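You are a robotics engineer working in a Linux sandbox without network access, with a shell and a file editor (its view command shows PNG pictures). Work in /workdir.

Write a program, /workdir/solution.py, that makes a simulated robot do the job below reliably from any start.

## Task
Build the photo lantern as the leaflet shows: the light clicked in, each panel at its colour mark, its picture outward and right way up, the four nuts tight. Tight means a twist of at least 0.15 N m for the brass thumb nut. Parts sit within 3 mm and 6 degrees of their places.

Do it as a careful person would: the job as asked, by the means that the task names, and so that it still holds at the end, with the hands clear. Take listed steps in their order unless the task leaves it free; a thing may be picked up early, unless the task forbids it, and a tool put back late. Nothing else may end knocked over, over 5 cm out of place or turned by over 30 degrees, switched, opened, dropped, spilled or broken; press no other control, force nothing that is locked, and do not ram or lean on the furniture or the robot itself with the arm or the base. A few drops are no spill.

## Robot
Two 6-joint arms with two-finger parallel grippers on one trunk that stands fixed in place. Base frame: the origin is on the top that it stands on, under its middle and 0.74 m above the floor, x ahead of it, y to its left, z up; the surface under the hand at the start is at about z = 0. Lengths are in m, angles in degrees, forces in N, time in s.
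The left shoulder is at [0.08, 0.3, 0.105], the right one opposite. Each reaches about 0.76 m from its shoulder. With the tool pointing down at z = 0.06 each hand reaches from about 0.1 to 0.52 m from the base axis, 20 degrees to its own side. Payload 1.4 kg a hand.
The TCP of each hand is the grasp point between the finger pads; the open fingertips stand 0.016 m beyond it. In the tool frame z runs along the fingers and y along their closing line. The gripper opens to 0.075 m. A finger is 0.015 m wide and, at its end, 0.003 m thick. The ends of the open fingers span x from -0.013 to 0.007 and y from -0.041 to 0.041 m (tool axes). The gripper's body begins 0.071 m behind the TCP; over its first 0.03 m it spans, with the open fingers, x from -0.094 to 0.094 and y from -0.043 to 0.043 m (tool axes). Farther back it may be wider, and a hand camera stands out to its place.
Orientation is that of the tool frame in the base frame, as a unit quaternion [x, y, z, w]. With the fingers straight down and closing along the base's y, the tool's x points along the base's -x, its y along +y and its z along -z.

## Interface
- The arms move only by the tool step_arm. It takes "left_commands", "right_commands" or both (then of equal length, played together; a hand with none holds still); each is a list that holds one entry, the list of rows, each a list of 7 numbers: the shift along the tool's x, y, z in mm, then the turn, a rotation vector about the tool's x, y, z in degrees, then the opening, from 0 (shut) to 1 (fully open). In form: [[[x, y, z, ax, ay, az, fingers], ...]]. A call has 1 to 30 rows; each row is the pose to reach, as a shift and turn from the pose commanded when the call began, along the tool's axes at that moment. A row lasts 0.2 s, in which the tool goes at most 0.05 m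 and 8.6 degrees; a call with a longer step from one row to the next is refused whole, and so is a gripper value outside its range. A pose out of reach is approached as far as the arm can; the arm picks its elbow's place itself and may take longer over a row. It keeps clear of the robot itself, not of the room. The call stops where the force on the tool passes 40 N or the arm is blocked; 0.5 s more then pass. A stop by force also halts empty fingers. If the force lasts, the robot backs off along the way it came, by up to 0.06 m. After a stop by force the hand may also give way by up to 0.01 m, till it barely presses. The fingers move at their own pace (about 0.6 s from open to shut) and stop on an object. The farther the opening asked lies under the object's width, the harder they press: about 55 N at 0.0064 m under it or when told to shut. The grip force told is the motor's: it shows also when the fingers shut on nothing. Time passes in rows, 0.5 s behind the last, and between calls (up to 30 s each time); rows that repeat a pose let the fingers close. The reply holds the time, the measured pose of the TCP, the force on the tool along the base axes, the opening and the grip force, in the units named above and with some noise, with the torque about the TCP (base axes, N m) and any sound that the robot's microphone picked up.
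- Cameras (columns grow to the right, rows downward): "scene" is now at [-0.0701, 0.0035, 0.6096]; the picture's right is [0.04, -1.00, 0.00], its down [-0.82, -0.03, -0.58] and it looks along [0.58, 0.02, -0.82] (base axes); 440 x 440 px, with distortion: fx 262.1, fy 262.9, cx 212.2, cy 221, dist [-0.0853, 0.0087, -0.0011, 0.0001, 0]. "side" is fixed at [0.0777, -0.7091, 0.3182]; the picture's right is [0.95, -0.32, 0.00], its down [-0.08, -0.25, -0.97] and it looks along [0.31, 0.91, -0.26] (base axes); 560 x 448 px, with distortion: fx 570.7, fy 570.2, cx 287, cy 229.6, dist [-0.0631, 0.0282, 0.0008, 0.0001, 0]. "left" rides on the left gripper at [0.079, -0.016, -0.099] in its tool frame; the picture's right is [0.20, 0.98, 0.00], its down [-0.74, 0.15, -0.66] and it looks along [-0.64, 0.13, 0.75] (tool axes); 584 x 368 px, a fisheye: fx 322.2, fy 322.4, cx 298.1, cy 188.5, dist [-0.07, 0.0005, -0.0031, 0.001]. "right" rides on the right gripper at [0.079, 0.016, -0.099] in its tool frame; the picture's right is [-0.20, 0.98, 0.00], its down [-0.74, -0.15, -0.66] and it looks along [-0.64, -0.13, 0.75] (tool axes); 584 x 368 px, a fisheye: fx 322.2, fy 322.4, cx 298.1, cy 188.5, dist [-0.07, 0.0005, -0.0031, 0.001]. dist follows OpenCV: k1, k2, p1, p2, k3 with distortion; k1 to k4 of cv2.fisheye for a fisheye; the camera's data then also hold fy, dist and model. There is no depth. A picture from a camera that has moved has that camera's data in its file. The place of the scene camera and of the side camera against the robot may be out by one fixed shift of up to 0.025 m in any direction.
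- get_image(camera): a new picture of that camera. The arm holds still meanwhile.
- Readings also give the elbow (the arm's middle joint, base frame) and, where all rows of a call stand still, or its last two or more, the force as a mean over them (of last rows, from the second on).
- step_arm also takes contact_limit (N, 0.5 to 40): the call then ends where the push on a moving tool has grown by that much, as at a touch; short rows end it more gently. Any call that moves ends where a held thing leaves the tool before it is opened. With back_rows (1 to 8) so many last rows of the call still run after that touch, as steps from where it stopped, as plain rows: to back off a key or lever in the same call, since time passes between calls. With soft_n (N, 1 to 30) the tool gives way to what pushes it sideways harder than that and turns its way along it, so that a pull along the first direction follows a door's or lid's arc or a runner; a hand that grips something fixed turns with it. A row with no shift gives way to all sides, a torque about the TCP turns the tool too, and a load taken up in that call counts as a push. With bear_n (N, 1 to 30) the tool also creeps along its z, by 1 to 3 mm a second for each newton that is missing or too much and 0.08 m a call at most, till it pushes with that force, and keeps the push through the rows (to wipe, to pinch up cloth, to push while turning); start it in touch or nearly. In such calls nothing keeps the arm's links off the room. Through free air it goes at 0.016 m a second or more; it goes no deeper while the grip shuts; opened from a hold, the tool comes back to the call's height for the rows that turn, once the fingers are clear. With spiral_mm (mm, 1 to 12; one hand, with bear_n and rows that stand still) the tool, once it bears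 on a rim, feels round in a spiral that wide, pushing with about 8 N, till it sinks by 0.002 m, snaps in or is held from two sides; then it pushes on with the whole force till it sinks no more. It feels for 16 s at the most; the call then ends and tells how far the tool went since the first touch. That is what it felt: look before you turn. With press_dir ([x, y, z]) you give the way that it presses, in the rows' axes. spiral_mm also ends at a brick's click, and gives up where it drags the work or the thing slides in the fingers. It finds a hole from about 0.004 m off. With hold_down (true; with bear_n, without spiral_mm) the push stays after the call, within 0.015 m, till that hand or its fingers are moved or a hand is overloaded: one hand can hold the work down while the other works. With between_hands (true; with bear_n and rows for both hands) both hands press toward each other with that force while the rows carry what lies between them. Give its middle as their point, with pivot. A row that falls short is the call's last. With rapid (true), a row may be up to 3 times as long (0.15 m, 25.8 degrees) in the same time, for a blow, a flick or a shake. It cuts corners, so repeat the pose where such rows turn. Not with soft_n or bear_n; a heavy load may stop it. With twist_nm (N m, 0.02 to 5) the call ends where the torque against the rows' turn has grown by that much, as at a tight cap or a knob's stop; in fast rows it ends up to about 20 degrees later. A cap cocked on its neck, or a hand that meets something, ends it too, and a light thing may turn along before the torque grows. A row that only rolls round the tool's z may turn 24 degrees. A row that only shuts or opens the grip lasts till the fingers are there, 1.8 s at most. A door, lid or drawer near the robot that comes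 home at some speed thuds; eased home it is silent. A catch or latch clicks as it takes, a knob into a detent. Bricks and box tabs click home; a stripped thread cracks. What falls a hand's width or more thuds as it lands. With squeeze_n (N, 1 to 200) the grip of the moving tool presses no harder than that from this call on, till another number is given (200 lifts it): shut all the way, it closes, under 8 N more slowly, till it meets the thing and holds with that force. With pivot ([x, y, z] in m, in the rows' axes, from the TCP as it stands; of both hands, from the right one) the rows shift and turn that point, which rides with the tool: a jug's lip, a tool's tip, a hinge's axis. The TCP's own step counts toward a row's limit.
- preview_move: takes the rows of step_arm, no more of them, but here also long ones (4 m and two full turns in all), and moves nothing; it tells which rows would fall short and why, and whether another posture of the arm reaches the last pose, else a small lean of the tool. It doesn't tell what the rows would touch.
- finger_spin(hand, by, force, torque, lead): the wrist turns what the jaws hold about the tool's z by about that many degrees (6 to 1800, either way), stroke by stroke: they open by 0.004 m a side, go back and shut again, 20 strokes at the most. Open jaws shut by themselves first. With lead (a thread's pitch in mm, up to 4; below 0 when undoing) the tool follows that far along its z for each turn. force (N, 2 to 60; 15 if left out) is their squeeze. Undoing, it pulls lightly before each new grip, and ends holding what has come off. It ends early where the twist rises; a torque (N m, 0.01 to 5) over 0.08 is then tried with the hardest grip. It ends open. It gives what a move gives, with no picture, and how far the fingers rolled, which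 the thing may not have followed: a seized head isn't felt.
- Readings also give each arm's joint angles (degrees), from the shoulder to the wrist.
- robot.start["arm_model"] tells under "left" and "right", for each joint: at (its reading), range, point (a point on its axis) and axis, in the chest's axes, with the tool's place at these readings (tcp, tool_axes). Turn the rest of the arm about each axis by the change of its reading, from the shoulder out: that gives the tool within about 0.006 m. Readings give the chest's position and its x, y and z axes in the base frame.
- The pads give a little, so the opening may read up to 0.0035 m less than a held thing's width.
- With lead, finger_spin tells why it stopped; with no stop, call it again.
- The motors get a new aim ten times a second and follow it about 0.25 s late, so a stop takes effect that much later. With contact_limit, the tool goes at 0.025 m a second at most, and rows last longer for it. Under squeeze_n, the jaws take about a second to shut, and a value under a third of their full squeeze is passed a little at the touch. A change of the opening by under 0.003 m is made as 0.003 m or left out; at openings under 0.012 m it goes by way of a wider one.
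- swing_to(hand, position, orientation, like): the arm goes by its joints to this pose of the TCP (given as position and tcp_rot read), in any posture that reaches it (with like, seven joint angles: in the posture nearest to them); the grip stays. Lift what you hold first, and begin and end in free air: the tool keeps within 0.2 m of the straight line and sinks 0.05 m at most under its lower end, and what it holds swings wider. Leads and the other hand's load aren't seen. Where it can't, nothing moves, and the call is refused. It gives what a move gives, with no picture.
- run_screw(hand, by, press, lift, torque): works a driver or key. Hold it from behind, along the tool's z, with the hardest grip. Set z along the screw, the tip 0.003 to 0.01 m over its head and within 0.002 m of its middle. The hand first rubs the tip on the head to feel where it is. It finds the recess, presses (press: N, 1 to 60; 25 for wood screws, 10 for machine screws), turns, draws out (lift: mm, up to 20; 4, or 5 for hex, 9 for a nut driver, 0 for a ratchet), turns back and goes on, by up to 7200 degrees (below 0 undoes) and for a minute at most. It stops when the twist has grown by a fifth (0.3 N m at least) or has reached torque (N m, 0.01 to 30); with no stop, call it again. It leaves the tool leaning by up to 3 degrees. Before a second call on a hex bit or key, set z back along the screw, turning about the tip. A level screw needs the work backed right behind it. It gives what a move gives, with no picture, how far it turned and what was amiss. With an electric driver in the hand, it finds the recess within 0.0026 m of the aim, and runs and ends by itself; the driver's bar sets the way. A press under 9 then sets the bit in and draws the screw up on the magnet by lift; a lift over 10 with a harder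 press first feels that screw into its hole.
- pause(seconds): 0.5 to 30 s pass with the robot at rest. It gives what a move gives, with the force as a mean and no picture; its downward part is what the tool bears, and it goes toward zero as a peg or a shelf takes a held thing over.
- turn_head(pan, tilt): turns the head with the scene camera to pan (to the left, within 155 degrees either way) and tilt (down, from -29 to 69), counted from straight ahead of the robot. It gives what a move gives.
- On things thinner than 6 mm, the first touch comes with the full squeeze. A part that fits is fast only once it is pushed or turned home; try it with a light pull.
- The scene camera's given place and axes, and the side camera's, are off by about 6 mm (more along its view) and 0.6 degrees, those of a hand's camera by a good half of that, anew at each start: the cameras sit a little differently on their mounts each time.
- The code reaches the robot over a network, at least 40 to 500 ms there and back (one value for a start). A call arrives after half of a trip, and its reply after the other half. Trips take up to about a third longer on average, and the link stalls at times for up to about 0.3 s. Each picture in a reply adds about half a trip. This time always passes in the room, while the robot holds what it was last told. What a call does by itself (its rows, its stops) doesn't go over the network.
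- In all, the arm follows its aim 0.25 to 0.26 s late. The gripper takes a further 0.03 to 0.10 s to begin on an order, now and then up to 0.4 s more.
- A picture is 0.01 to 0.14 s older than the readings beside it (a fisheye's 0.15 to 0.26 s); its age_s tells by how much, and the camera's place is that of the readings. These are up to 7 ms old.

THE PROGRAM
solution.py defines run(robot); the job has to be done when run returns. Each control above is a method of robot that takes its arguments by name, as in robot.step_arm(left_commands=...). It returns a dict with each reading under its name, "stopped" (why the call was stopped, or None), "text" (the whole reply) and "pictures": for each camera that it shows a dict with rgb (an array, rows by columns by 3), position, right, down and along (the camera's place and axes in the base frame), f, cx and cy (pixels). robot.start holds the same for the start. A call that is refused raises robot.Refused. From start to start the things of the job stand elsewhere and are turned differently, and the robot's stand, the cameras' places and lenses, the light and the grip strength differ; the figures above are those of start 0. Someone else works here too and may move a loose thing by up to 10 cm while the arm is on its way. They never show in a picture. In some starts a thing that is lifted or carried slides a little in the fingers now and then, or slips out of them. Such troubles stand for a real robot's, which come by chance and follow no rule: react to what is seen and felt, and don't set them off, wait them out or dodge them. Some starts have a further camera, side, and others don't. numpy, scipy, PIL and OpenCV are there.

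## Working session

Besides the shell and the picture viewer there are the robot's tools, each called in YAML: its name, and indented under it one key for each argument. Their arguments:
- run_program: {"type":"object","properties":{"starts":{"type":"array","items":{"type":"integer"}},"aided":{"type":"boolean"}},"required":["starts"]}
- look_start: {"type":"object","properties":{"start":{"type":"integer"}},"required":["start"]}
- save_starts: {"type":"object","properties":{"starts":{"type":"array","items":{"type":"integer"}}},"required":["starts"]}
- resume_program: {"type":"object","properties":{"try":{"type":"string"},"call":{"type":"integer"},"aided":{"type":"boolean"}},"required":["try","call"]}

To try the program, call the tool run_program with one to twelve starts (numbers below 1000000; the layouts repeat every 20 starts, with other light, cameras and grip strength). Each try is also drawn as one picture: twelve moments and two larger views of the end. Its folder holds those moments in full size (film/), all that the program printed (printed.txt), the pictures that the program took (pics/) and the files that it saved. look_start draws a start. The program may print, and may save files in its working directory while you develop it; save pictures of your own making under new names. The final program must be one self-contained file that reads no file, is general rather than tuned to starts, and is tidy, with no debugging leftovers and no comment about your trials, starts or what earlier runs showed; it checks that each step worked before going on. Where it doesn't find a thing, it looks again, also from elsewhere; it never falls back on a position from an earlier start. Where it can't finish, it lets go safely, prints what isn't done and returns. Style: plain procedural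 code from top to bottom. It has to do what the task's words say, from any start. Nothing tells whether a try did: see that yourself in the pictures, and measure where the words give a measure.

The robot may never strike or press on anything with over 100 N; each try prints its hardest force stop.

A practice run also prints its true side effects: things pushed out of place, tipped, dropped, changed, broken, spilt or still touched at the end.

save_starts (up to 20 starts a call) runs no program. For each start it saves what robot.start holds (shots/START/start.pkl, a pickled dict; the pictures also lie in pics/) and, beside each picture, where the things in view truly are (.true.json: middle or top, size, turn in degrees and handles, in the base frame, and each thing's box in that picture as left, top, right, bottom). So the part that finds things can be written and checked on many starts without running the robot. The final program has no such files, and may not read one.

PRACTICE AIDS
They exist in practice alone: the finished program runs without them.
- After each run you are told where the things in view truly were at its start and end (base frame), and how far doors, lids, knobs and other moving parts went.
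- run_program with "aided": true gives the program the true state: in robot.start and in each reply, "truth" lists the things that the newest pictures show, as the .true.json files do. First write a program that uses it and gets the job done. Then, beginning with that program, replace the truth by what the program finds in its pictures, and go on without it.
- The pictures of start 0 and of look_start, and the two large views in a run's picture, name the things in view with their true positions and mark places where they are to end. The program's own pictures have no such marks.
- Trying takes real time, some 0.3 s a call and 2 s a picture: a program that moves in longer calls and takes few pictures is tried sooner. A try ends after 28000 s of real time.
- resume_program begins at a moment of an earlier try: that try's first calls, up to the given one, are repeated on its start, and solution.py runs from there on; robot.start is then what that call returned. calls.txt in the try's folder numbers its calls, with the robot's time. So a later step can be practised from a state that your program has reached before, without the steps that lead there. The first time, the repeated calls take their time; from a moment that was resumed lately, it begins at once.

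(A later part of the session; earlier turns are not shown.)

```bash
cd /workdir && cat src/est.py src/plan.py
```

```text
# ---------------------------------------------------------------- what is known of arms and things

# One Gaussian holds the kit's place, each arm's errors and every part's pose, six numbers to a block.
belief = {"x": np.zeros(0), "P": np.zeros((0, 0)), "blocks": {}}
things = {}
# These two are no things to see, only bounds to keep out of.
BOUNDS = ("room", "robot")
FINGERS, WRIST, JOINT = {1: finger_shape(1), -1: finger_shape(-1)}, wrist_shape(), joint_shape()
CAMERAS = {"left": camera_shape(-17), "right": camera_shape(17)}
DRIFT = np.array([0.4, 0.4, 0.4, 0.12, 0.12, 0.12])


def reset_block(name, sigma):
    """Gives a block (a new one if need be) the value zero and this spread or covariance."""
    if name not in belief["blocks"]:
        n = len(belief["x"])
        belief["blocks"][name] = slice(n, n + 6)
        belief["x"] = np.pad(belief["x"], (0, 6))
        belief["P"] = np.pad(belief["P"], (0, 6))
    block = belief["blocks"][name]
    belief["x"][block] = 0
    belief["P"][block, :] = 0
    belief["P"][:, block] = 0
    loosen(name, sigma)


def loosen(name, sigma):
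    block = belief["blocks"][name]
    belief["P"][block, block] += np.diag(np.square(sigma)) if np.ndim(sigma) == 1 else sigma


def value(name, x=None):
    return (belief["x"] if x is None else x)[belief["blocks"][name]]


def spread(name):
    return np.sqrt(np.diag(belief["P"])[belief["blocks"][name]])


def set_up_belief(kit):
    link["kit"] = kit
    reset_block("kit", (15, 15, 0.5, 0.1, 0.1, 2))
    for hand in HANDS:
        reset_block(hand + " mount", (4, 3, 5, 0.3, 0.3, 0.3))
        reset_block(hand + " joints", (0.7, 0.7, 0.7, 3.5, 3, 3))
        reset_block(hand + " foot", (3, 3, 3, 0.4, 0.8, 0.4))
        reset_block(hand + " drift", DRIFT)


def from_robot(x=None):
    """The robot's frame, seen from the kit's."""
    return inv(link["kit"] @ nudge(value("kit", x)))


def tool_at(hand, q, x=None):
    """Where the tool truly is, in the kit's frame, when the joints read q."""
    arm = arms[hand]
    T, points, axes = chain(hand, q)
    centres = np.array([(points[1] + points[2]) / 2, (points[2] + points[3]) / 2, points[4], carry(T, (0, 0, -100))])
    weights = np.array([1.2, 1.0, 0.6, 0.8]) * 9.81e-3
    load = np.zeros(6)
    for j in range(1, 6):
        lever = weights[min(j - 1, 3):] @ (centres[min(j - 1, 3):] - points[j])
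        load[j] = axes[j, 1] * lever[0] - axes[j, 0] * lever[1]
    offsets = value(hand + " joints", x)
    true = chain(hand, q + offsets + arm["slack"] - arm["q"] + FLEX * load)[0]
    true[:3, 3] += arm["home"][:3, 3] - chain(hand, arm["at"] + offsets)[0][:3, 3]
    return nudge(value(hand + " foot", x)) @ from_robot(x) @ true @ nudge(value(hand + " drift", x))


def tool(hand, x=None):
    return tool_at(hand, arms[hand]["q"], x)


def mount_of(hand, x=None):
    mount, error = arms[hand]["mount"], value(hand + " mount", x)
    return pose(mount[:3, 3] + error[:3], rot(error[3:]) @ mount[:3, :3])


def put(name, T, sigma, hand=None, shape=None, middle=None):
    """Sets a thing's pose: in the kit's frame, or in the frame of the tool that holds it."""
    thing = things.setdefault(name, {"middle": np.zeros(3)})
    thing.update(pose=T, hand=hand)
    if shape is not None:
        thing["shape"] = shape
    if middle is not None:
        thing["middle"] = np.array(middle, float)
    reset_block(name, sigma)


def in_holder(name, x=None):
    thing = things[name]
    return thing["pose"] @ pose(thing["middle"]) @ nudge(value(name, x)) @ pose(-thing["middle"])


def place_of(name, x=None):
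    hand = things[name]["hand"]
    return tool(hand, x) @ in_holder(name, x) if hand else in_holder(name, x)


def in_camera(hand, name, x=None):
    if things[name]["hand"] == hand:
        return inv(mount_of(hand, x)) @ in_holder(name, x)
    return inv(tool(hand, x) @ mount_of(hand, x)) @ place_of(name, x)


def arm_parts(hand, q, gap):
    """The shapes and poses of an arm's fingers, wrist, camera, last joints and forearm."""
    T = tool_at(hand, q)
    joints = carry(from_robot(), chain(hand, q)[1])
    balls = [joints[4], joints[3], (2 * joints[3] + joints[2]) / 3, (joints[3] + 2 * joints[2]) / 3]
    parts = [(CAMERAS[hand], T), (WRIST, T)] + [(FINGERS[s], T @ pose((0, s * gap / 2, 0))) for s in (1, -1)]
    return parts + [(JOINT, pose(ball)) for ball in balls]


def blockers_for(hand, q=None):
    """Everything that can stand in the way of a hand's camera, by name, posed in that camera."""
    q = arms[hand]["q"] if q is None else q
    T = tool_at(hand, q)
    parts = arm_parts(hand, q, arms[hand]["gap"])[1:4]
    parts += arm_parts(other(hand), arms[other(hand)]["q"], arms[other(hand)]["gap"])
    parts = dict(enumerate(parts))
    for name, thing in things.items():
        if name not in BOUNDS:
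            parts[name] = (thing["shape"], T @ in_holder(name) if thing["hand"] == hand else place_of(name))
    back = inv(T @ mount_of(hand))
    return {name: (shape, back @ T) for name, (shape, T) in parts.items()}


def all_but(parts, *names):
    return [part for name, part in parts.items() if name not in names]


def look(hand):
    """A picture of a hand's camera at rest; the unmodelled part of the arm's error fades with the way gone."""
    arm = arms[hand]
    for _ in range(3):
        before = chain(hand, arm["q"])[0]
        pic = dict(link["robot"].get_image(camera=hand)["pictures"][hand], hand=hand)
        now = stated_pose(pic) @ inv(arm["mount"])
        note_joints(hand, solve(hand, lambda q: chain(hand, q)[0], now, arm["q"])[0])
        if np.linalg.norm((now - before)[:3, 3]) < 0.8:
            break
        log("   retake", np.linalg.norm((now - before)[:3, 3]))  #DBG
    gone = difference(now, arm["seen_from"])
    arm["seen_from"] = now
    keep = np.exp(-0.15 - np.linalg.norm(gone[:3]) / 150 - np.linalg.norm(gone[3:]) / 50)
    block = belief["blocks"][hand + " drift"]
    belief["x"][block] *= keep
    belief["P"][block, :] *= keep
    belief["P"][:, block] *= keep
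    loosen(hand + " drift", DRIFT * np.sqrt(1 - keep ** 2))
    log_pic(pic)  #DBG
    return pic


def linearise(measure, names):
    """The slope of measure(x) over the named blocks."""
    x = belief["x"]
    first = measure(x)
    H = np.zeros((len(first), len(x)))
    for name in names:
        for k in range(len(x))[belief["blocks"][name]]:
            moved = x.copy()
            moved[k] += 0.01
            H[:, k] = (measure(moved) - first) / 0.01
    return H


def condition(H, S, change, after):
    """Takes in that a measure with slope H and covariance S is now known to differ by change, within after."""
    gain = belief["P"] @ H.T @ np.linalg.inv(S)
    belief["x"] = belief["x"] + gain @ change
    P = belief["P"] - gain @ (S - after) @ gain.T
    belief["P"] = (P + P.T) / 2


def blocks_between(hand, name):
    names = [hand + " mount", name]
    holder = things[name]["hand"]
    if holder != hand:
        names += ["kit"] + [h + part for h in (hand, holder) if h for part in (" joints", " foot", " drift")]
    return names


def match(shots, name):
    """Fits a thing to pictures, each given with what blocks its view.

    Returns the share of its edges found (0 if too few), and what that would teach."""
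    shape, middle = things[name]["shape"], pose(things[name]["middle"])
    hands = [pic["hand"] for pic, _ in shots]
    expected = [in_camera(hand, name) @ middle for hand in hands]
    H = np.vstack([linearise(lambda x: six(inv(T) @ in_camera(hand, name, x) @ middle), blocks_between(hand, name))
                   for hand, T in zip(hands, expected)])
    S = H @ belief["P"] @ H.T + np.diag([0.1, 0.1, 0.1, 0.08, 0.08, 0.08] * len(shots)) ** 2
    for k, T in enumerate(expected):
        depth = inv(T)[:3, 3] * (0.25 + np.linalg.norm(T[:3, 3]) / 1000) / (2 * shape["radius"])
        S[6 * k:6 * k + 3, 6 * k:6 * k + 3] += np.outer(depth, depth)
    L = np.linalg.cholesky(S)
    views = [(pic, shape, lambda z, T=T, rows=rows: T @ nudge(rows @ z) @ inv(middle), blockers)
             for (pic, blockers), T, rows in zip(shots, expected, np.split(L, len(shots)))]
    z, cov, share, count = fit(views, np.ones(len(L)), wide=True)
    good = share >= 0.5 and count >= 12 and z @ z < 45
    log_sight(name, views, z, L, share, count, good)  #DBG
    return share * good, (H, S, L @ z, L @ cov @ L.T)


def sight(pics, name, doubt=None):
    """Takes in where pictures show a thing; it may also have moved by doubt, if that fits clearly better.

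    Returns the share of its edges found, 0 if it isn't there, and None if it is out of view."""
    shots = [(pic, all_but(blockers_for(pic["hand"]), name)) for pic in pics]
    shots = [(pic, blockers) for pic, blockers in shots
             if len(visible_pieces(pic, things[name]["shape"], in_camera(pic["hand"], name), blockers)) >= 16]
    if not shots:
        return None
    share, lesson = match(shots, name)
    if doubt is not None and share < 0.93:
        before = belief["P"].copy()
        loosen(name, doubt)
        moved, other_lesson = match(shots, name)
        if moved > share + (0.06 if len(shots) > 1 else 0.12):
            log("   MOVED", name, other_lesson[2][:6])  #DBG
            condition(*other_lesson)
            loosen(name, np.asarray(doubt) * 0.3 ** np.ndim(doubt))
            share, lesson = match(shots, name)
        else:
            belief["P"] = before
    if share:
        condition(*lesson)
    return share


def observe(hands, *names, doubt=None):
    """Takes pictures, finds the cameras' places from the board and the base, and then sights the named things.

    The first of them may have moved by doubt; tells how well that one was seen."""
    pics = [look(hand) for hand in hands]
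    for name in ("board", "base"):
        for pic in pics:
            sight([pic], name)
    for name in names[1:]:
        sight(pics, name)
    return sight(pics, names[0], doubt) if names else None


# ---------------------------------------------------------------- reach, clearance and routes

def facing(yaw, lean=0.0, spin=0.0):
    """Fingers leaning from straight down toward the bearing yaw, then turned by spin about themselves."""
    return turn(yaw) @ rot((0, -lean, 0)) @ turn(spin) @ rot((0, 180, 0))


def lifted(T, height):
    return pose((0, 0, height)) @ T


def foot_of(hand):
    return carry(from_robot(), arms[hand]["points"][0])


def bearing(hand, point):
    """Bearing of a point of the kit's frame from an arm's foot."""
    return heading(np.array(point[:2]) - foot_of(hand)[:2])


def nearest_hands(point):
    return sorted(HANDS, key=lambda hand: np.linalg.norm(foot_of(hand)[:2] - point[:2]))


def reach(hand, T, near=None):
    """Joint readings that put the tool at T, and their margin to the joints' ends."""
    plain = inv(from_robot()) @ T
    if near is None:
        ahead = heading(carry(plain, (-44, 0, -170)) - arms[hand]["points"][0])
        spin = wrap(np.degrees(np.arctan2(-plain[0, 1], plain[1, 1])) - ahead)
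        guess = (-SIDE_OF[hand] * ahead, 15, 85, 60, 90, SIDE_OF[hand] * spin)
        near, margin = solve(hand, lambda q: chain(hand, q)[0], plain, guess)
        if margin < -12:
            return near, margin
    return solve(hand, lambda q: tool_at(hand, q), T, near)


def need(hand, T, near=None):
    q, margin = reach(hand, T, arms[hand]["goal"] if near is None else near)
    if margin < 0:
        raise Failed("a pose is out of the %s arm's reach" % hand)
    return q


def obstacles(hand, later=()):
    """All that an arm can run into: by name the things that it doesn't hold, by number the other arm's parts.

    The other arm counts where it is and in its later postures."""
    parts = {name: (thing["shape"], place_of(name)) for name, thing in things.items() if thing["hand"] != hand}
    arm = arms[other(hand)]
    parts.update(enumerate(part for q in (arm["q"], *later) for part in arm_parts(other(hand), q, arm["jaws"])))
    return parts


def fixtures():
    """The things that no hand holds."""
    return {name: (thing["shape"], place_of(name)) for name, thing in things.items() if not thing["hand"]}


def distance(points, shape):
    return min((points @ planes[:, :3].T + planes[:, 3]).max(1).min() for planes in shape["solids"])


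def room_at(points, name):
    """How far points of the kit's frame stay from a thing."""
    return distance(carry(inv(place_of(name)), points), things[name]["shape"])


def clearance(hand, q, gap, around, close=(), load=True):
    """How far the arm and its load stay from the obstacles, up to 30 mm; those it works on count as 7 mm farther."""
    moving = arm_parts(hand, q, gap)
    moving += [(thing["shape"], moving[0][1] @ in_holder(name))
               for name, thing in things.items() if load and thing["hand"] == hand]
    carried = np.arange(len(moving)) >= 8
    centres = np.array([carry(T, shape["centre"]) for shape, T in moving])
    radii = np.array([shape["radius"] for shape, _ in moving])
    upper_arm = carry(from_robot(), np.linspace(*chain(hand, q)[1][1:3], 8))
    least = min(30, distance(carry(inv(moving[0][1]), upper_arm), CAMERAS[hand]) - 36)
    for name, (shape, T) in around.items():
        back = inv(T)
        extra = 7 if name in close else 0 if isinstance(name, str) else -30 if shape is JOINT else -12
        local = carry(back, centres)
        bounds = np.min([(local @ planes[:, :3].T + planes[:, 3]).max(1) for planes in shape["solids"]], 0) - radii
        extra += 30 * ((name == "robot") & carried)
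        for k in np.nonzero(bounds + extra < least)[0]:
            part, between = moving[k][0], back @ moving[k][1]
            least = min(least, extra[k] + distance(carry(between, part["points"]), shape),
                        extra[k] + distance(carry(inv(between), shape["points"]), part))
    return least


def joint_path(hand, q0, q1):
    ends = difference(chain(hand, q1)[0], chain(hand, q0)[0])
    n = int(max(np.linalg.norm(ends[:3]) / 26, np.linalg.norm(ends[3:]) / 6.5, np.abs(q1 - q0).max() / 6)) + 1
    return list(np.linspace(q0, q1, n + 1)[1:])


def straight_path(hand, T, step=12.0, start=None):
    q = arms[hand]["goal"] if start is None else start
    T0 = tool_at(hand, q)
    way = difference(T, T0)
    n = int(max(np.linalg.norm(way[:3]) / step, np.linalg.norm(way[3:]) / 6)) + 1
    path = []
    for k in range(1, n + 1):
        q = need(hand, pose(T0[:3, 3] + way[:3] * k / n, rot(way[3:] * k / n) @ T0[:3, :3]), q)
        path.append(q)
    return path


def glide(hand, T, step=12.0, jaws=None):
    """To T in a straight line, by so many mm a row."""
    follow(hand, straight_path(hand, T, step), jaws)


def rest_joints(hand):
    foot = foot_of(hand)
    return reach(hand, pose((foot[0] + 235, foot[1], 250), facing(0, 28)))[0]


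def raised(hand, q):
    """Postures above q and back toward the arm's foot, leaning as far forward as the wrist needs for their height."""
    T = tool_at(hand, q)
    ahead = turn(bearing(hand, T[:3, 3]))
    found = []
    for back, height in ((0, 30), (0, 75), (0, 130), (50, 40), (90, 110)):
        for lean in (0, 10, 22, 36):
            R = ahead @ rot((0, -lean, 0)) @ ahead.T @ T[:3, :3]
            above, margin = reach(hand, pose(T[:3, 3] + ahead @ (-back, 0, height), R), q)
            if margin > 1:
                found.append(above)
                break
    return found


def draw_off(hand, rise, jaws=None):
    """Lifts a hand straight up; it leans forward where the wrist needs that."""
    T = tool(hand)
    ahead = turn(bearing(hand, T[:3, 3]))
    path = [arms[hand]["goal"]]
    lean = 0.0
    for height in np.linspace(0, rise, int(rise / 8) + 2)[1:]:
        for lean in lean + np.arange(5) * 2.0:
            R = ahead @ rot((0, -lean, 0)) @ ahead.T @ T[:3, :3]
            q, margin = reach(hand, pose(T[:3, 3] + (0, 0, height), R), path[-1])
            if margin > 0.5:
                path.append(q)
                break
    follow(hand, path[1:] or path, jaws)


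def route(hand, goal, gap):
    """The shortest way to the joint angles goal, by a few postures between, that keeps clear of everything."""
    around = obstacles(hand)
    starts, ends = [arms[hand]["goal"], *raised(hand, arms[hand]["goal"])], [goal, *raised(hand, goal)]
    nodes = starts + ends + [rest_joints(hand)]
    last, rest = len(starts), len(nodes) - 1
    limits = [(tool_at(hand, q)[:3, 3], clearance(hand, q, gap, around) - 1.5) for q in (starts[0], goal)]
    if limits[1][1] < -3:
        raise Failed("the %s arm has no room at its goal" % hand)
    slack = {}

    def slack_of(a, b):
        if (a, b) not in slack:
            slack[a, b] = 0.0
            n = 2 * len(joint_path(hand, nodes[a], nodes[b]))
            for q in np.linspace(nodes[a], nodes[b], n + 1)[1:]:
                point = tool_at(hand, q)[:3, 3]
                wanted = min(18, *(room + 0.12 * np.linalg.norm(point - end) for end, room in limits))
                slack[a, b] = min(slack[a, b], clearance(hand, q, gap, around) - wanted)
                if slack[a, b] < -8:
                    break
        return slack[a, b]

    ways = [list(dict.fromkeys([0, a, *middle, b, last])) for a in range(last) for b in range(last, rest)
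            for middle in ((), (rest,))]
    ways.sort(key=lambda way: sum(np.linalg.norm(nodes[a] - nodes[b]) + 4 for a, b in zip(way, way[1:])))
    for least in (0, -3, -6):
        for way in ways:
            if all(slack_of(a, b) >= least for a, b in zip(way, way[1:])):
                log("   route", hand, way, least)  #DBG
                return [q for a, b in zip(way, way[1:]) for q in joint_path(hand, nodes[a], nodes[b]) + [nodes[b]]]
    raise Failed("the %s arm found no free way" % hand)


def travel(hand, goal, jaws=None):
    """Through free air to a pose or to joint angles."""
    if np.ndim(goal) == 2:
        goal = need(hand, goal, reach(hand, goal)[0])
    follow(hand, route(hand, goal, arms[hand]["gap"] if jaws is None else jaws), jaws)
    learn_sag(hand)


def rest(hand, aside=0.0):
    """Parks an arm high up, swung outward by at least so many degrees."""
    q = rest_joints(hand)
    q[0] = min(q[0] - aside, arms[hand]["goal"][0]) if np.abs(arms[hand]["goal"] - q)[1:].max() < 3 else q[0] - aside
    if np.abs(arms[hand]["goal"] - q).max() > 3:
        travel(hand, q)


def view_pose(hand, target, R, distance, below=14.0):
    """Tool pose with the axes R whose camera sees target at this distance, so many degrees clear of its axis."""
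    way = rot((below, 0, 0)) @ (0, 0, 1)
    return pose(np.array(target, float) - R @ carry(mount_of(hand), way * distance), R)


def in_view(hand, q, name):
    """The points of a thing's edges, in the kit's frame, that a hand's camera would see from the joint angles q."""
    parts = blockers_for(hand, q)
    shape, T = parts[name]
    seen = visible_pieces(link["robot"].start["pictures"][hand], shape, T, all_but(parts, name))
    return carry(tool_at(hand, q) @ mount_of(hand) @ T, seen[:, :3])


def go_and_watch(hand, target, names, later=(), distances=(170, 205, 240, 280, 330)):
    """Takes an empty hand to where its camera sees most of the named things near the point target."""
    around = obstacles(hand, later)
    views = []
    for yaw in bearing(hand, target) + np.array([0, 30, -30, 60, -60]):
        for lean in (14, 28, 42, 55, 66):
            for distance in distances:
                q, margin = reach(hand, view_pose(hand, target, facing(yaw, lean), distance, 12))
                if margin < 2 or clearance(hand, q, OPEN, around) < 16:
                    continue
                score = (150 / distance) ** 2
                for name in names:
                    off = np.linalg.norm(in_view(hand, q, name) - target, axis=1)
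                    score *= (0.5 + (1 / (1 + (off / 40) ** 2)).sum()) ** (1.5 / len(names))
                views.append((-score, yaw, lean, distance, q))
                break
    for view in sorted(views, key=lambda view: view[0])[:5]:
        log("   watch", hand, names, np.array(view[:4]))  #DBG
        try:
            travel(hand, view[-1], OPEN)
            return True
        except Failed:
            continue
    return False
```

```bash
cd /workdir && cat src/shapes.py src/find.py
```

```text
# ---------------------------------------------------------------- the kit and the gripper

# The kit's frame has its origin on the table under the middle of the base, and x toward the leaflet.
SIDES = {"green": 0, "blue": 90, "red": 180, "yellow": 270}
RODS = rect(0, 0, 45, 45)
PINS = rect(93, 185, 31, 35)
STANDS = rect(60.5, -206, 33, 54)
MAT_TOP, FLOOR, BASE_TOP, RING_TOP, ROD_TOP = 10.0, 22.0, 25.3, 29.25, 126.0
POSTS, PANELS, NUTS = (["%s %d" % (kind, k) for k in range(4)] for kind in ("post", "panel", "nut"))
POST_HEIGHT, PANEL_HEIGHT, NUT_HEIGHT, NUT_WIDTH, ROOF_PLATE = 91.0, 87.7, 17.0, 22.9, 5.0
# A finger from its tip back: z, x of its sloping edge, y of its pad and y of its back.
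FINGER_PROFILE = np.array([(14.7, -5.5, -0.15, 2.8), (0.5, -18.7, 0, 5.3), (-12.5, -30.4, 0.75, 7.65),
                           (-29.5, -46.1, 1.85, 14.75), (-44.5, -60, 2.8, 21)])
FINGER_FRONT = 5.5


def board_shape():
    shape = new_shape()
    add_outline(shape, rect(22.2, 0, 132.7, 317.5), MAT_TOP, DARK, 15)
    add_outline(shape, rect(0, 0, 67.9, 67.9), 17.9, DARK, 7, FAR)
    add_outline(shape, rect(0, 0, 67.9, 67.9), MAT_TOP, DARK, 7, NEAR)
    add_block(shape, rect(0, 0, 67.9, 67.9), MAT_TOP, 17.9)
    add_block(shape, rect(22, 0, 135, 320), 0, MAT_TOP - 0.3)
    for x, y in STANDS:
        add_block(shape, rect(x, y, 8, 30), MAT_TOP, 24)
    for x, y in PINS:
        add_block(shape, rect(x, y, 2, 2), MAT_TOP, 28)
    return shape


def room_shape():
    """The table, and the space that the leaflet takes behind the board."""
    shape = new_shape()
    add_block(shape, rect(0, 0, 900, 900), -30, -0.5)
    add_solid(shape, [(x, y, z) for x, z in ((174, 0), (310, 300), (480, 0)) for y in (-300, 300)])
    return shape


def robot_shape():
    """In the robot's frame: the space round its feet and its mast that it keeps its hands out of."""
    shape = new_shape()
    for y, radius, height in ((300, 92, 150), (-300, 92, 150), (0, 48, 600)):
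        add_block(shape, ring(60 * abs(y) / 300, y, radius, 12), 0, height)
    return shape


def base_shape():
    shape = new_shape()
    for colour, yaw in SIDES.items():
        add_outline(shape, rect(55.4, 0, 5.45, 23.9) @ turn(yaw)[:2, :2].T, 26.3, TINTS[colour])
    add_outline(shape, rect(0, 0, 59.55, 59.55), BASE_TOP, WARM, 7, FAR)
    add_block(shape, rect(0, 0, 59.55, 59.55), MAT_TOP, BASE_TOP - 0.5)
    add_circle(shape, 0, 0, RING_TOP, 26.15, COOL, 24, FAR)
    add_circle(shape, 0, 0, BASE_TOP, 26.15, COOL, 24, NEAR)
    add_circle(shape, 0, 0, RING_TOP, 22.2, WARM, 24, NEAR)
    add_circle(shape, 0, 0, BASE_TOP, 22.2, WARM, 24, FAR)
    for x, y in RODS:
        add_barrel(shape, x, y, BASE_TOP, 112, 2, thin=True)
        add_barrel(shape, x, y, 112, ROD_TOP - 1, 2, thin=True)
    return shape


def light_shape():
    """Like every part, it has its origin in the middle of its foot."""
    shape = new_shape()
    add_circle(shape, 0, 0, 15.2, 21.95, ANY, 28)
    add_circle(shape, 0, 0, 0, 21.95, ANY, 28)
    add_barrel(shape, 0, 0, 0, 15.2, 21.95)
    add_circle(shape, 0, 0, 20.1, 17.5, ANY, 16, NEAR)
    add_block(shape, ring(0, 0, 17), 15.2, 19.3)
    shape["domes"].append((19.5, 17.2, 3.0))
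    return shape


def post_shape():
    """Its corners are bevelled, and each face has a dark slot."""
    shape = new_shape()
    top = np.array([0, 0, POST_HEIGHT])
    quarter = np.array([(10, 2.3, 0), (10, 9.3, 0), (9.3, 10, 0), (2.3, 10, 0), (2.3, 6.1, 0), (-2.3, 6.1, 0)])
    corners = []
    for R in map(turn, (0, 90, 180, 270)):
        points = quarter @ R.T
        corners += [points[1, :2], points[2, :2]]
        for k in (0, 2, 4):
            inward = unit(np.cross((0, 0, 1), points[k + 1] - points[k]))
            add_line(shape, points[k] + top, points[k + 1] + top, inward, ANY, 3, margin=0.4)
            if k < 4:
                add_line(shape, points[k], points[k + 1], (0, 0, 1), ANY, 3)
        for k, face in ((1, (1, 0, 0)), (1, (0.7, 0.7, 0)), (2, (0.7, 0.7, 0)), (2, (0, 1, 0))):
            add_line(shape, points[k], points[k] + top, -R @ face, ANY, 7, FAR)
        for y in (2.3, -2.3):
            add_line(shape, R @ (10, y, 0), R @ (10, y, 0) + top, R @ (0, -np.sign(y), 0), DARK, 9)
    add_circle(shape, 0, 0, POST_HEIGHT, 2.8, DARK, 8)
    add_block(shape, corners, 0, POST_HEIGHT)
    return shape


def panel_shape():
    """Its picture faces along x."""
    shape = new_shape()
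    add_box(shape, rect(0, 0, 1.45, 38.4), 0, PANEL_HEIGHT, ANY, 5)
    return shape


def roof_shape():
    shape = new_shape()
    add_box(shape, rect(0, 0, 59.7, 59.7), 0, ROOF_PLATE, ANY, 8)
    for x, y in RODS:
        add_circle(shape, x, y, ROOF_PLATE, 3.3, ANY, 10)
    add_outline(shape, rect(0, 0, 29, 29), ROOF_PLATE, ANY, 10)
    add_solid(shape, [(*c, ROOF_PLATE) for c in rect(0, 0, 28.5, 28.5)] + [(*c, 15) for c in rect(0, 0, 5, 5)])
    for z, r, side in ((36.1, 6.9, BOTH), (33.2, 9.95, BOTH), (23.3, 9.95, NEAR)):
        add_circle(shape, 0, 0, z, r, ANY, 12, side)
    add_barrel(shape, 0, 0, 23.3, 33.2, 9.95)
    add_block(shape, ring(0, 0, 6.5, 8), 15, 36)
    return shape


def nut_shape():
    shape = new_shape()
    for z, r in ((NUT_HEIGHT, 11.45), (7.1, 11.45), (0, 6.0)):
        add_circle(shape, 0, 0, z, r, ANY, 24 if r > 10 else 14)
    for z in (0, NUT_HEIGHT):
        add_circle(shape, 0, 0, z, 2.7, DARK, 8)
    add_barrel(shape, 0, 0, 7.1, NUT_HEIGHT, 11.45)
    add_barrel(shape, 0, 0, 0, 7.1, 6.0)
    return shape


def open_fingers_shape(gap):
    """The silhouettes of both fingers, as a hand's own camera sees them when they are open."""
    shape = new_shape()
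    for side in (1, -1):
        inner = [(x, side * (gap / 2 + pad), z) for z, x, pad, _ in FINGER_PROFILE[:4]]
        outer = [(FINGER_FRONT, side * (gap / 2 + back), z) for z, _, _, back in FINGER_PROFILE]
        for chain_of_points, way in ((inner, side), (outer, -side)):
            for a, b in zip(chain_of_points, chain_of_points[1:]):
                add_line(shape, a, b, (0, way, 0), ANY, 3.5)
        tip = (FINGER_FRONT, inner[0][1], inner[0][2])
        add_line(shape, tip, inner[0], (0, 0, -1), ANY, 3)
        add_line(shape, tip, outer[0], (0, 0, -1))
    return shape


def finger_shape(side):
    """In the tool's axes, with its pad at y = 0."""
    shape = new_shape()
    rows = [*FINGER_PROFILE, (-50, -94, 3, 24), (-62, -94, 3, 25)]
    for part in (rows[:3], rows[2:5], rows[4:]):
        add_solid(shape, [(x, side * y, z) for z, far, pad, back in part
                          for x in (FINGER_FRONT, far) for y in (pad, back)])
    return shape


def wrist_shape():
    shape = new_shape()
    add_block(shape, rect(-44, 0, 50, 43), -87, -61)
    add_block(shape, ring(-44, 0, 32, 8), -200, -87)
    return shape


def camera_shape(y):
    shape = new_shape()
    add_solid(shape, [(x, y * k + dy, z) for x, k in ((-15, 0), (75, 1)) for dy in (-8, 8) for z in (-121, -108)])
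    add_solid(shape, [(x, y + dy, z) for x, z in ((63, -113), (85, -93), (106, -113), (85, -134)) for dy in (-18, 18)])
    return shape


def joint_shape():
    """A ball that holds a joint's motor or a length of the forearm."""
    shape = new_shape()
    add_solid(shape, [(*c, z) for z, r in ((-48, 20), (-20, 50), (20, 50), (48, 20)) for c in ring(0, 0, r, 8)])
    shape["points"] = shape["points"][::6]
    return shape


# ---------------------------------------------------------------- finding the kit

def colour_masks(pic):
    """Where a picture shows each of the four colours of the marks and panels."""
    hue, saturation, light = cv2.split(cv2.cvtColor(pic["rgb"], cv2.COLOR_RGB2HSV).astype(int))
    masks = {"green": (hue > 38) & (hue < 88) & (saturation > 70),
             "blue": (hue > 98) & (hue < 130) & (saturation > 70),
             "red": ((hue < 6) | (hue > 170)) & (saturation > 140),
             "yellow": (hue > 18) & (hue < 33) & (saturation > 165)}
    return {colour: (mask & (light > 25)).astype(np.float32) for colour, mask in masks.items()}


def mark_score(masks, pixels_of):
    """How well the four colour marks match, where pixels_of gives the pixels of a point of the base."""
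    total = 0
    for colour, yaw in SIDES.items():
        mask = cv2.GaussianBlur(masks[colour], (0, 0), 1.2)
        on = sum(sample(mask, pixels_of(turn(yaw) @ (55.4, y, 26))) for y in np.linspace(-18, 18, 5)) / 5
        off = sum(sample(mask, pixels_of(turn(yaw) @ (x, y, 26))) for x in (36, 76) for y in (-10, 10)) / 4
        total = total + np.sqrt(np.maximum(on - off, 0))
    return total


def kit_in_scene(pic):
    """The base's pose in the robot's frame, roughly, from the head's camera; None if it isn't seen."""
    back, masks = inv(stated_pose(pic)), colour_masks(pic)
    grid = np.stack([*np.meshgrid(np.arange(120, 560, 4.0), np.arange(-300, 300, 4.0))], -1)
    grid = np.dstack([grid, 0 * grid[..., 0]])
    best = (1.6, None)
    for yaw in range(-42, 43, 6):
        score = mark_score(masks, lambda p: project(pic, carry(back, grid + turn(yaw) @ p)))
        if score.max() > best[0]:
            best = (score.max(), pose(grid.reshape(-1, 3)[score.argmax()], turn(yaw)))
    log("kit in scene", best[0], None if best[1] is None else six(best[1]))  #DBG
    return best[1]


def align_scene(pic):
    """The kit's pose in the head's camera, from the edges of the board and the base."""
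    T = inv(stated_pose(pic)) @ link["kit in scene"]
    views = [(pic, shape, lambda x: T @ nudge(x), []) for shape in (board_shape(), base_shape())]
    x, _, share, _ = fit(views, (8, 8, 12, 0.8, 0.8, 2), wide=True)
    log("   scene", share, x)  #DBG
    if share > 0.5:
        link["kit in scene"] = link["kit in scene"] @ nudge(x)
    return inv(stated_pose(pic)) @ link["kit in scene"]


def spot_base(pic):
    """Takes in where the colour marks lie in a hand's picture, however far from where they were expected."""
    hand = pic["hand"]
    shifts = np.stack(np.meshgrid(np.arange(-110, 111, 2.0), np.arange(-110, 111, 2.0)), -1)
    T = in_camera(hand, "base")
    score = mark_score(colour_masks(pic), lambda p: project(pic, carry(T, p)) + shifts)
    log("spot", hand, score.max(), shifts.reshape(-1, 2)[score.argmax()])  #DBG
    if score.max() < 1.8:
        return False
    found = project(pic, carry(T, (0, 0, 26))) + shifts.reshape(-1, 2)[score.argmax()]
    for noise in (20.0, 5.0):
        def pixel(x):
            return project(pic, carry(in_camera(hand, "base", x), (0, 0, 26)))
        H = linearise(pixel, blocks_between(hand, "base"))
        condition(H, H @ belief["P"] @ H.T + noise ** 2 * np.eye(2), found - pixel(belief["x"]), np.zeros((2, 2)))
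    return True


def sight_fingers(pic):
    """Learns from the open fingers in its picture how a hand's camera sits on its mount."""
    hand = pic["hand"]
    put("fingers", pose(), (0.5, 0.2, 0.5, 0.1, 0.1, 0.1), hand, open_fingers_shape(arms[hand]["gap"]))
    shape = things["fingers"]["shape"]
    T = in_camera(hand, "fingers")
    H = linearise(lambda x: six(inv(T) @ in_camera(hand, "fingers", x)), [hand + " mount", "fingers"])
    del things["fingers"]
    S = H @ belief["P"] @ H.T
    L = np.linalg.cholesky(S)
    z, cov, share, count = fit([(pic, shape, lambda z: T @ nudge(L @ z), [])], np.ones(6), reaches=(6, 4, 2), wide=True)
    log("   fingers", hand, share, count, L @ z)  #DBG
    if share > 0.75:
        condition(H, S, L @ z, L @ cov @ L.T)
    return share > 0.75


def calibrate(hand):
    """Learns an arm's errors from several views of the base."""
    side = SIDE_OF[hand]
    ahead = bearing(hand, (0, 0))
    good, mounted = 0, sight_fingers(dict(link["robot"].start["pictures"][hand], hand=hand))
    for yaw, lean, spin, distance in ((0, 20, 0, 300), (10, 30, -45, 290), (-10, 30, 50, 290), (5, 14, 0, 250)):
        T = view_pose(hand, (0, 0, 26), facing(ahead + yaw * side, lean, spin * side), distance, 20)
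        T[2, 3] = max(T[2, 3], 185)
        q, margin = reach(hand, T)
        if margin < 1:
            continue
        travel(hand, q)
        pic = look(hand)
        mounted = mounted or sight_fingers(pic)
        if good or spot_base(pic):
            good += bool(sight([pic], "base"))
            sight([pic], "board")
    log("calibrated", hand, good, *[value(hand + k) for k in (" mount", " joints", " foot")], value("kit"))  #DBG
    if good < 2:
        raise Failed("the base wasn't found with the %s hand's camera" % hand)


def find_kit(robot):
    set_up_arms(robot)
    kit = kit_in_scene(robot.start["pictures"]["scene"])
    link["kit in scene"] = kit
    align_scene(robot.start["pictures"]["scene"])
    set_up_belief(kit)
    put("base", pose(), np.full(6, 0.01), shape=base_shape(), middle=(0, 0, 50))
    put("board", pose(), (0.3, 0.3, 0.1, 0.03, 0.03, 0.1), shape=board_shape())
    put("room", pose(), np.zeros(6), shape=room_shape())
    put("robot", from_robot(), np.zeros(6), shape=robot_shape())
    for k, pin in enumerate(PINS):
        put("post %d" % k, pose((*pin, MAT_TOP)), (0.8, 0.8, 0.2, 0.4, 0.4, 2), shape=post_shape(), middle=(0, 0, 45))
    for k, stand in enumerate(STANDS):
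        put("panel %d" % k, pose((*stand, MAT_TOP), turn(180)), (1.2, 2, 0.2, 0.2, 2, 1), shape=panel_shape(),
            middle=(0, 0, 10))
    for hand in HANDS:
        now = tool(hand)
        glide(hand, pose(now[:3, 3] + (-6, 0, 45), rot((0, -12, 0)) @ now[:3, :3]), 20)
        follow(hand, joint_path(hand, arms[hand]["goal"], rest_joints(hand)))
    for hand in HANDS:
        calibrate(hand)
        rest(hand)
    put("robot", from_robot(), np.zeros(6))
```

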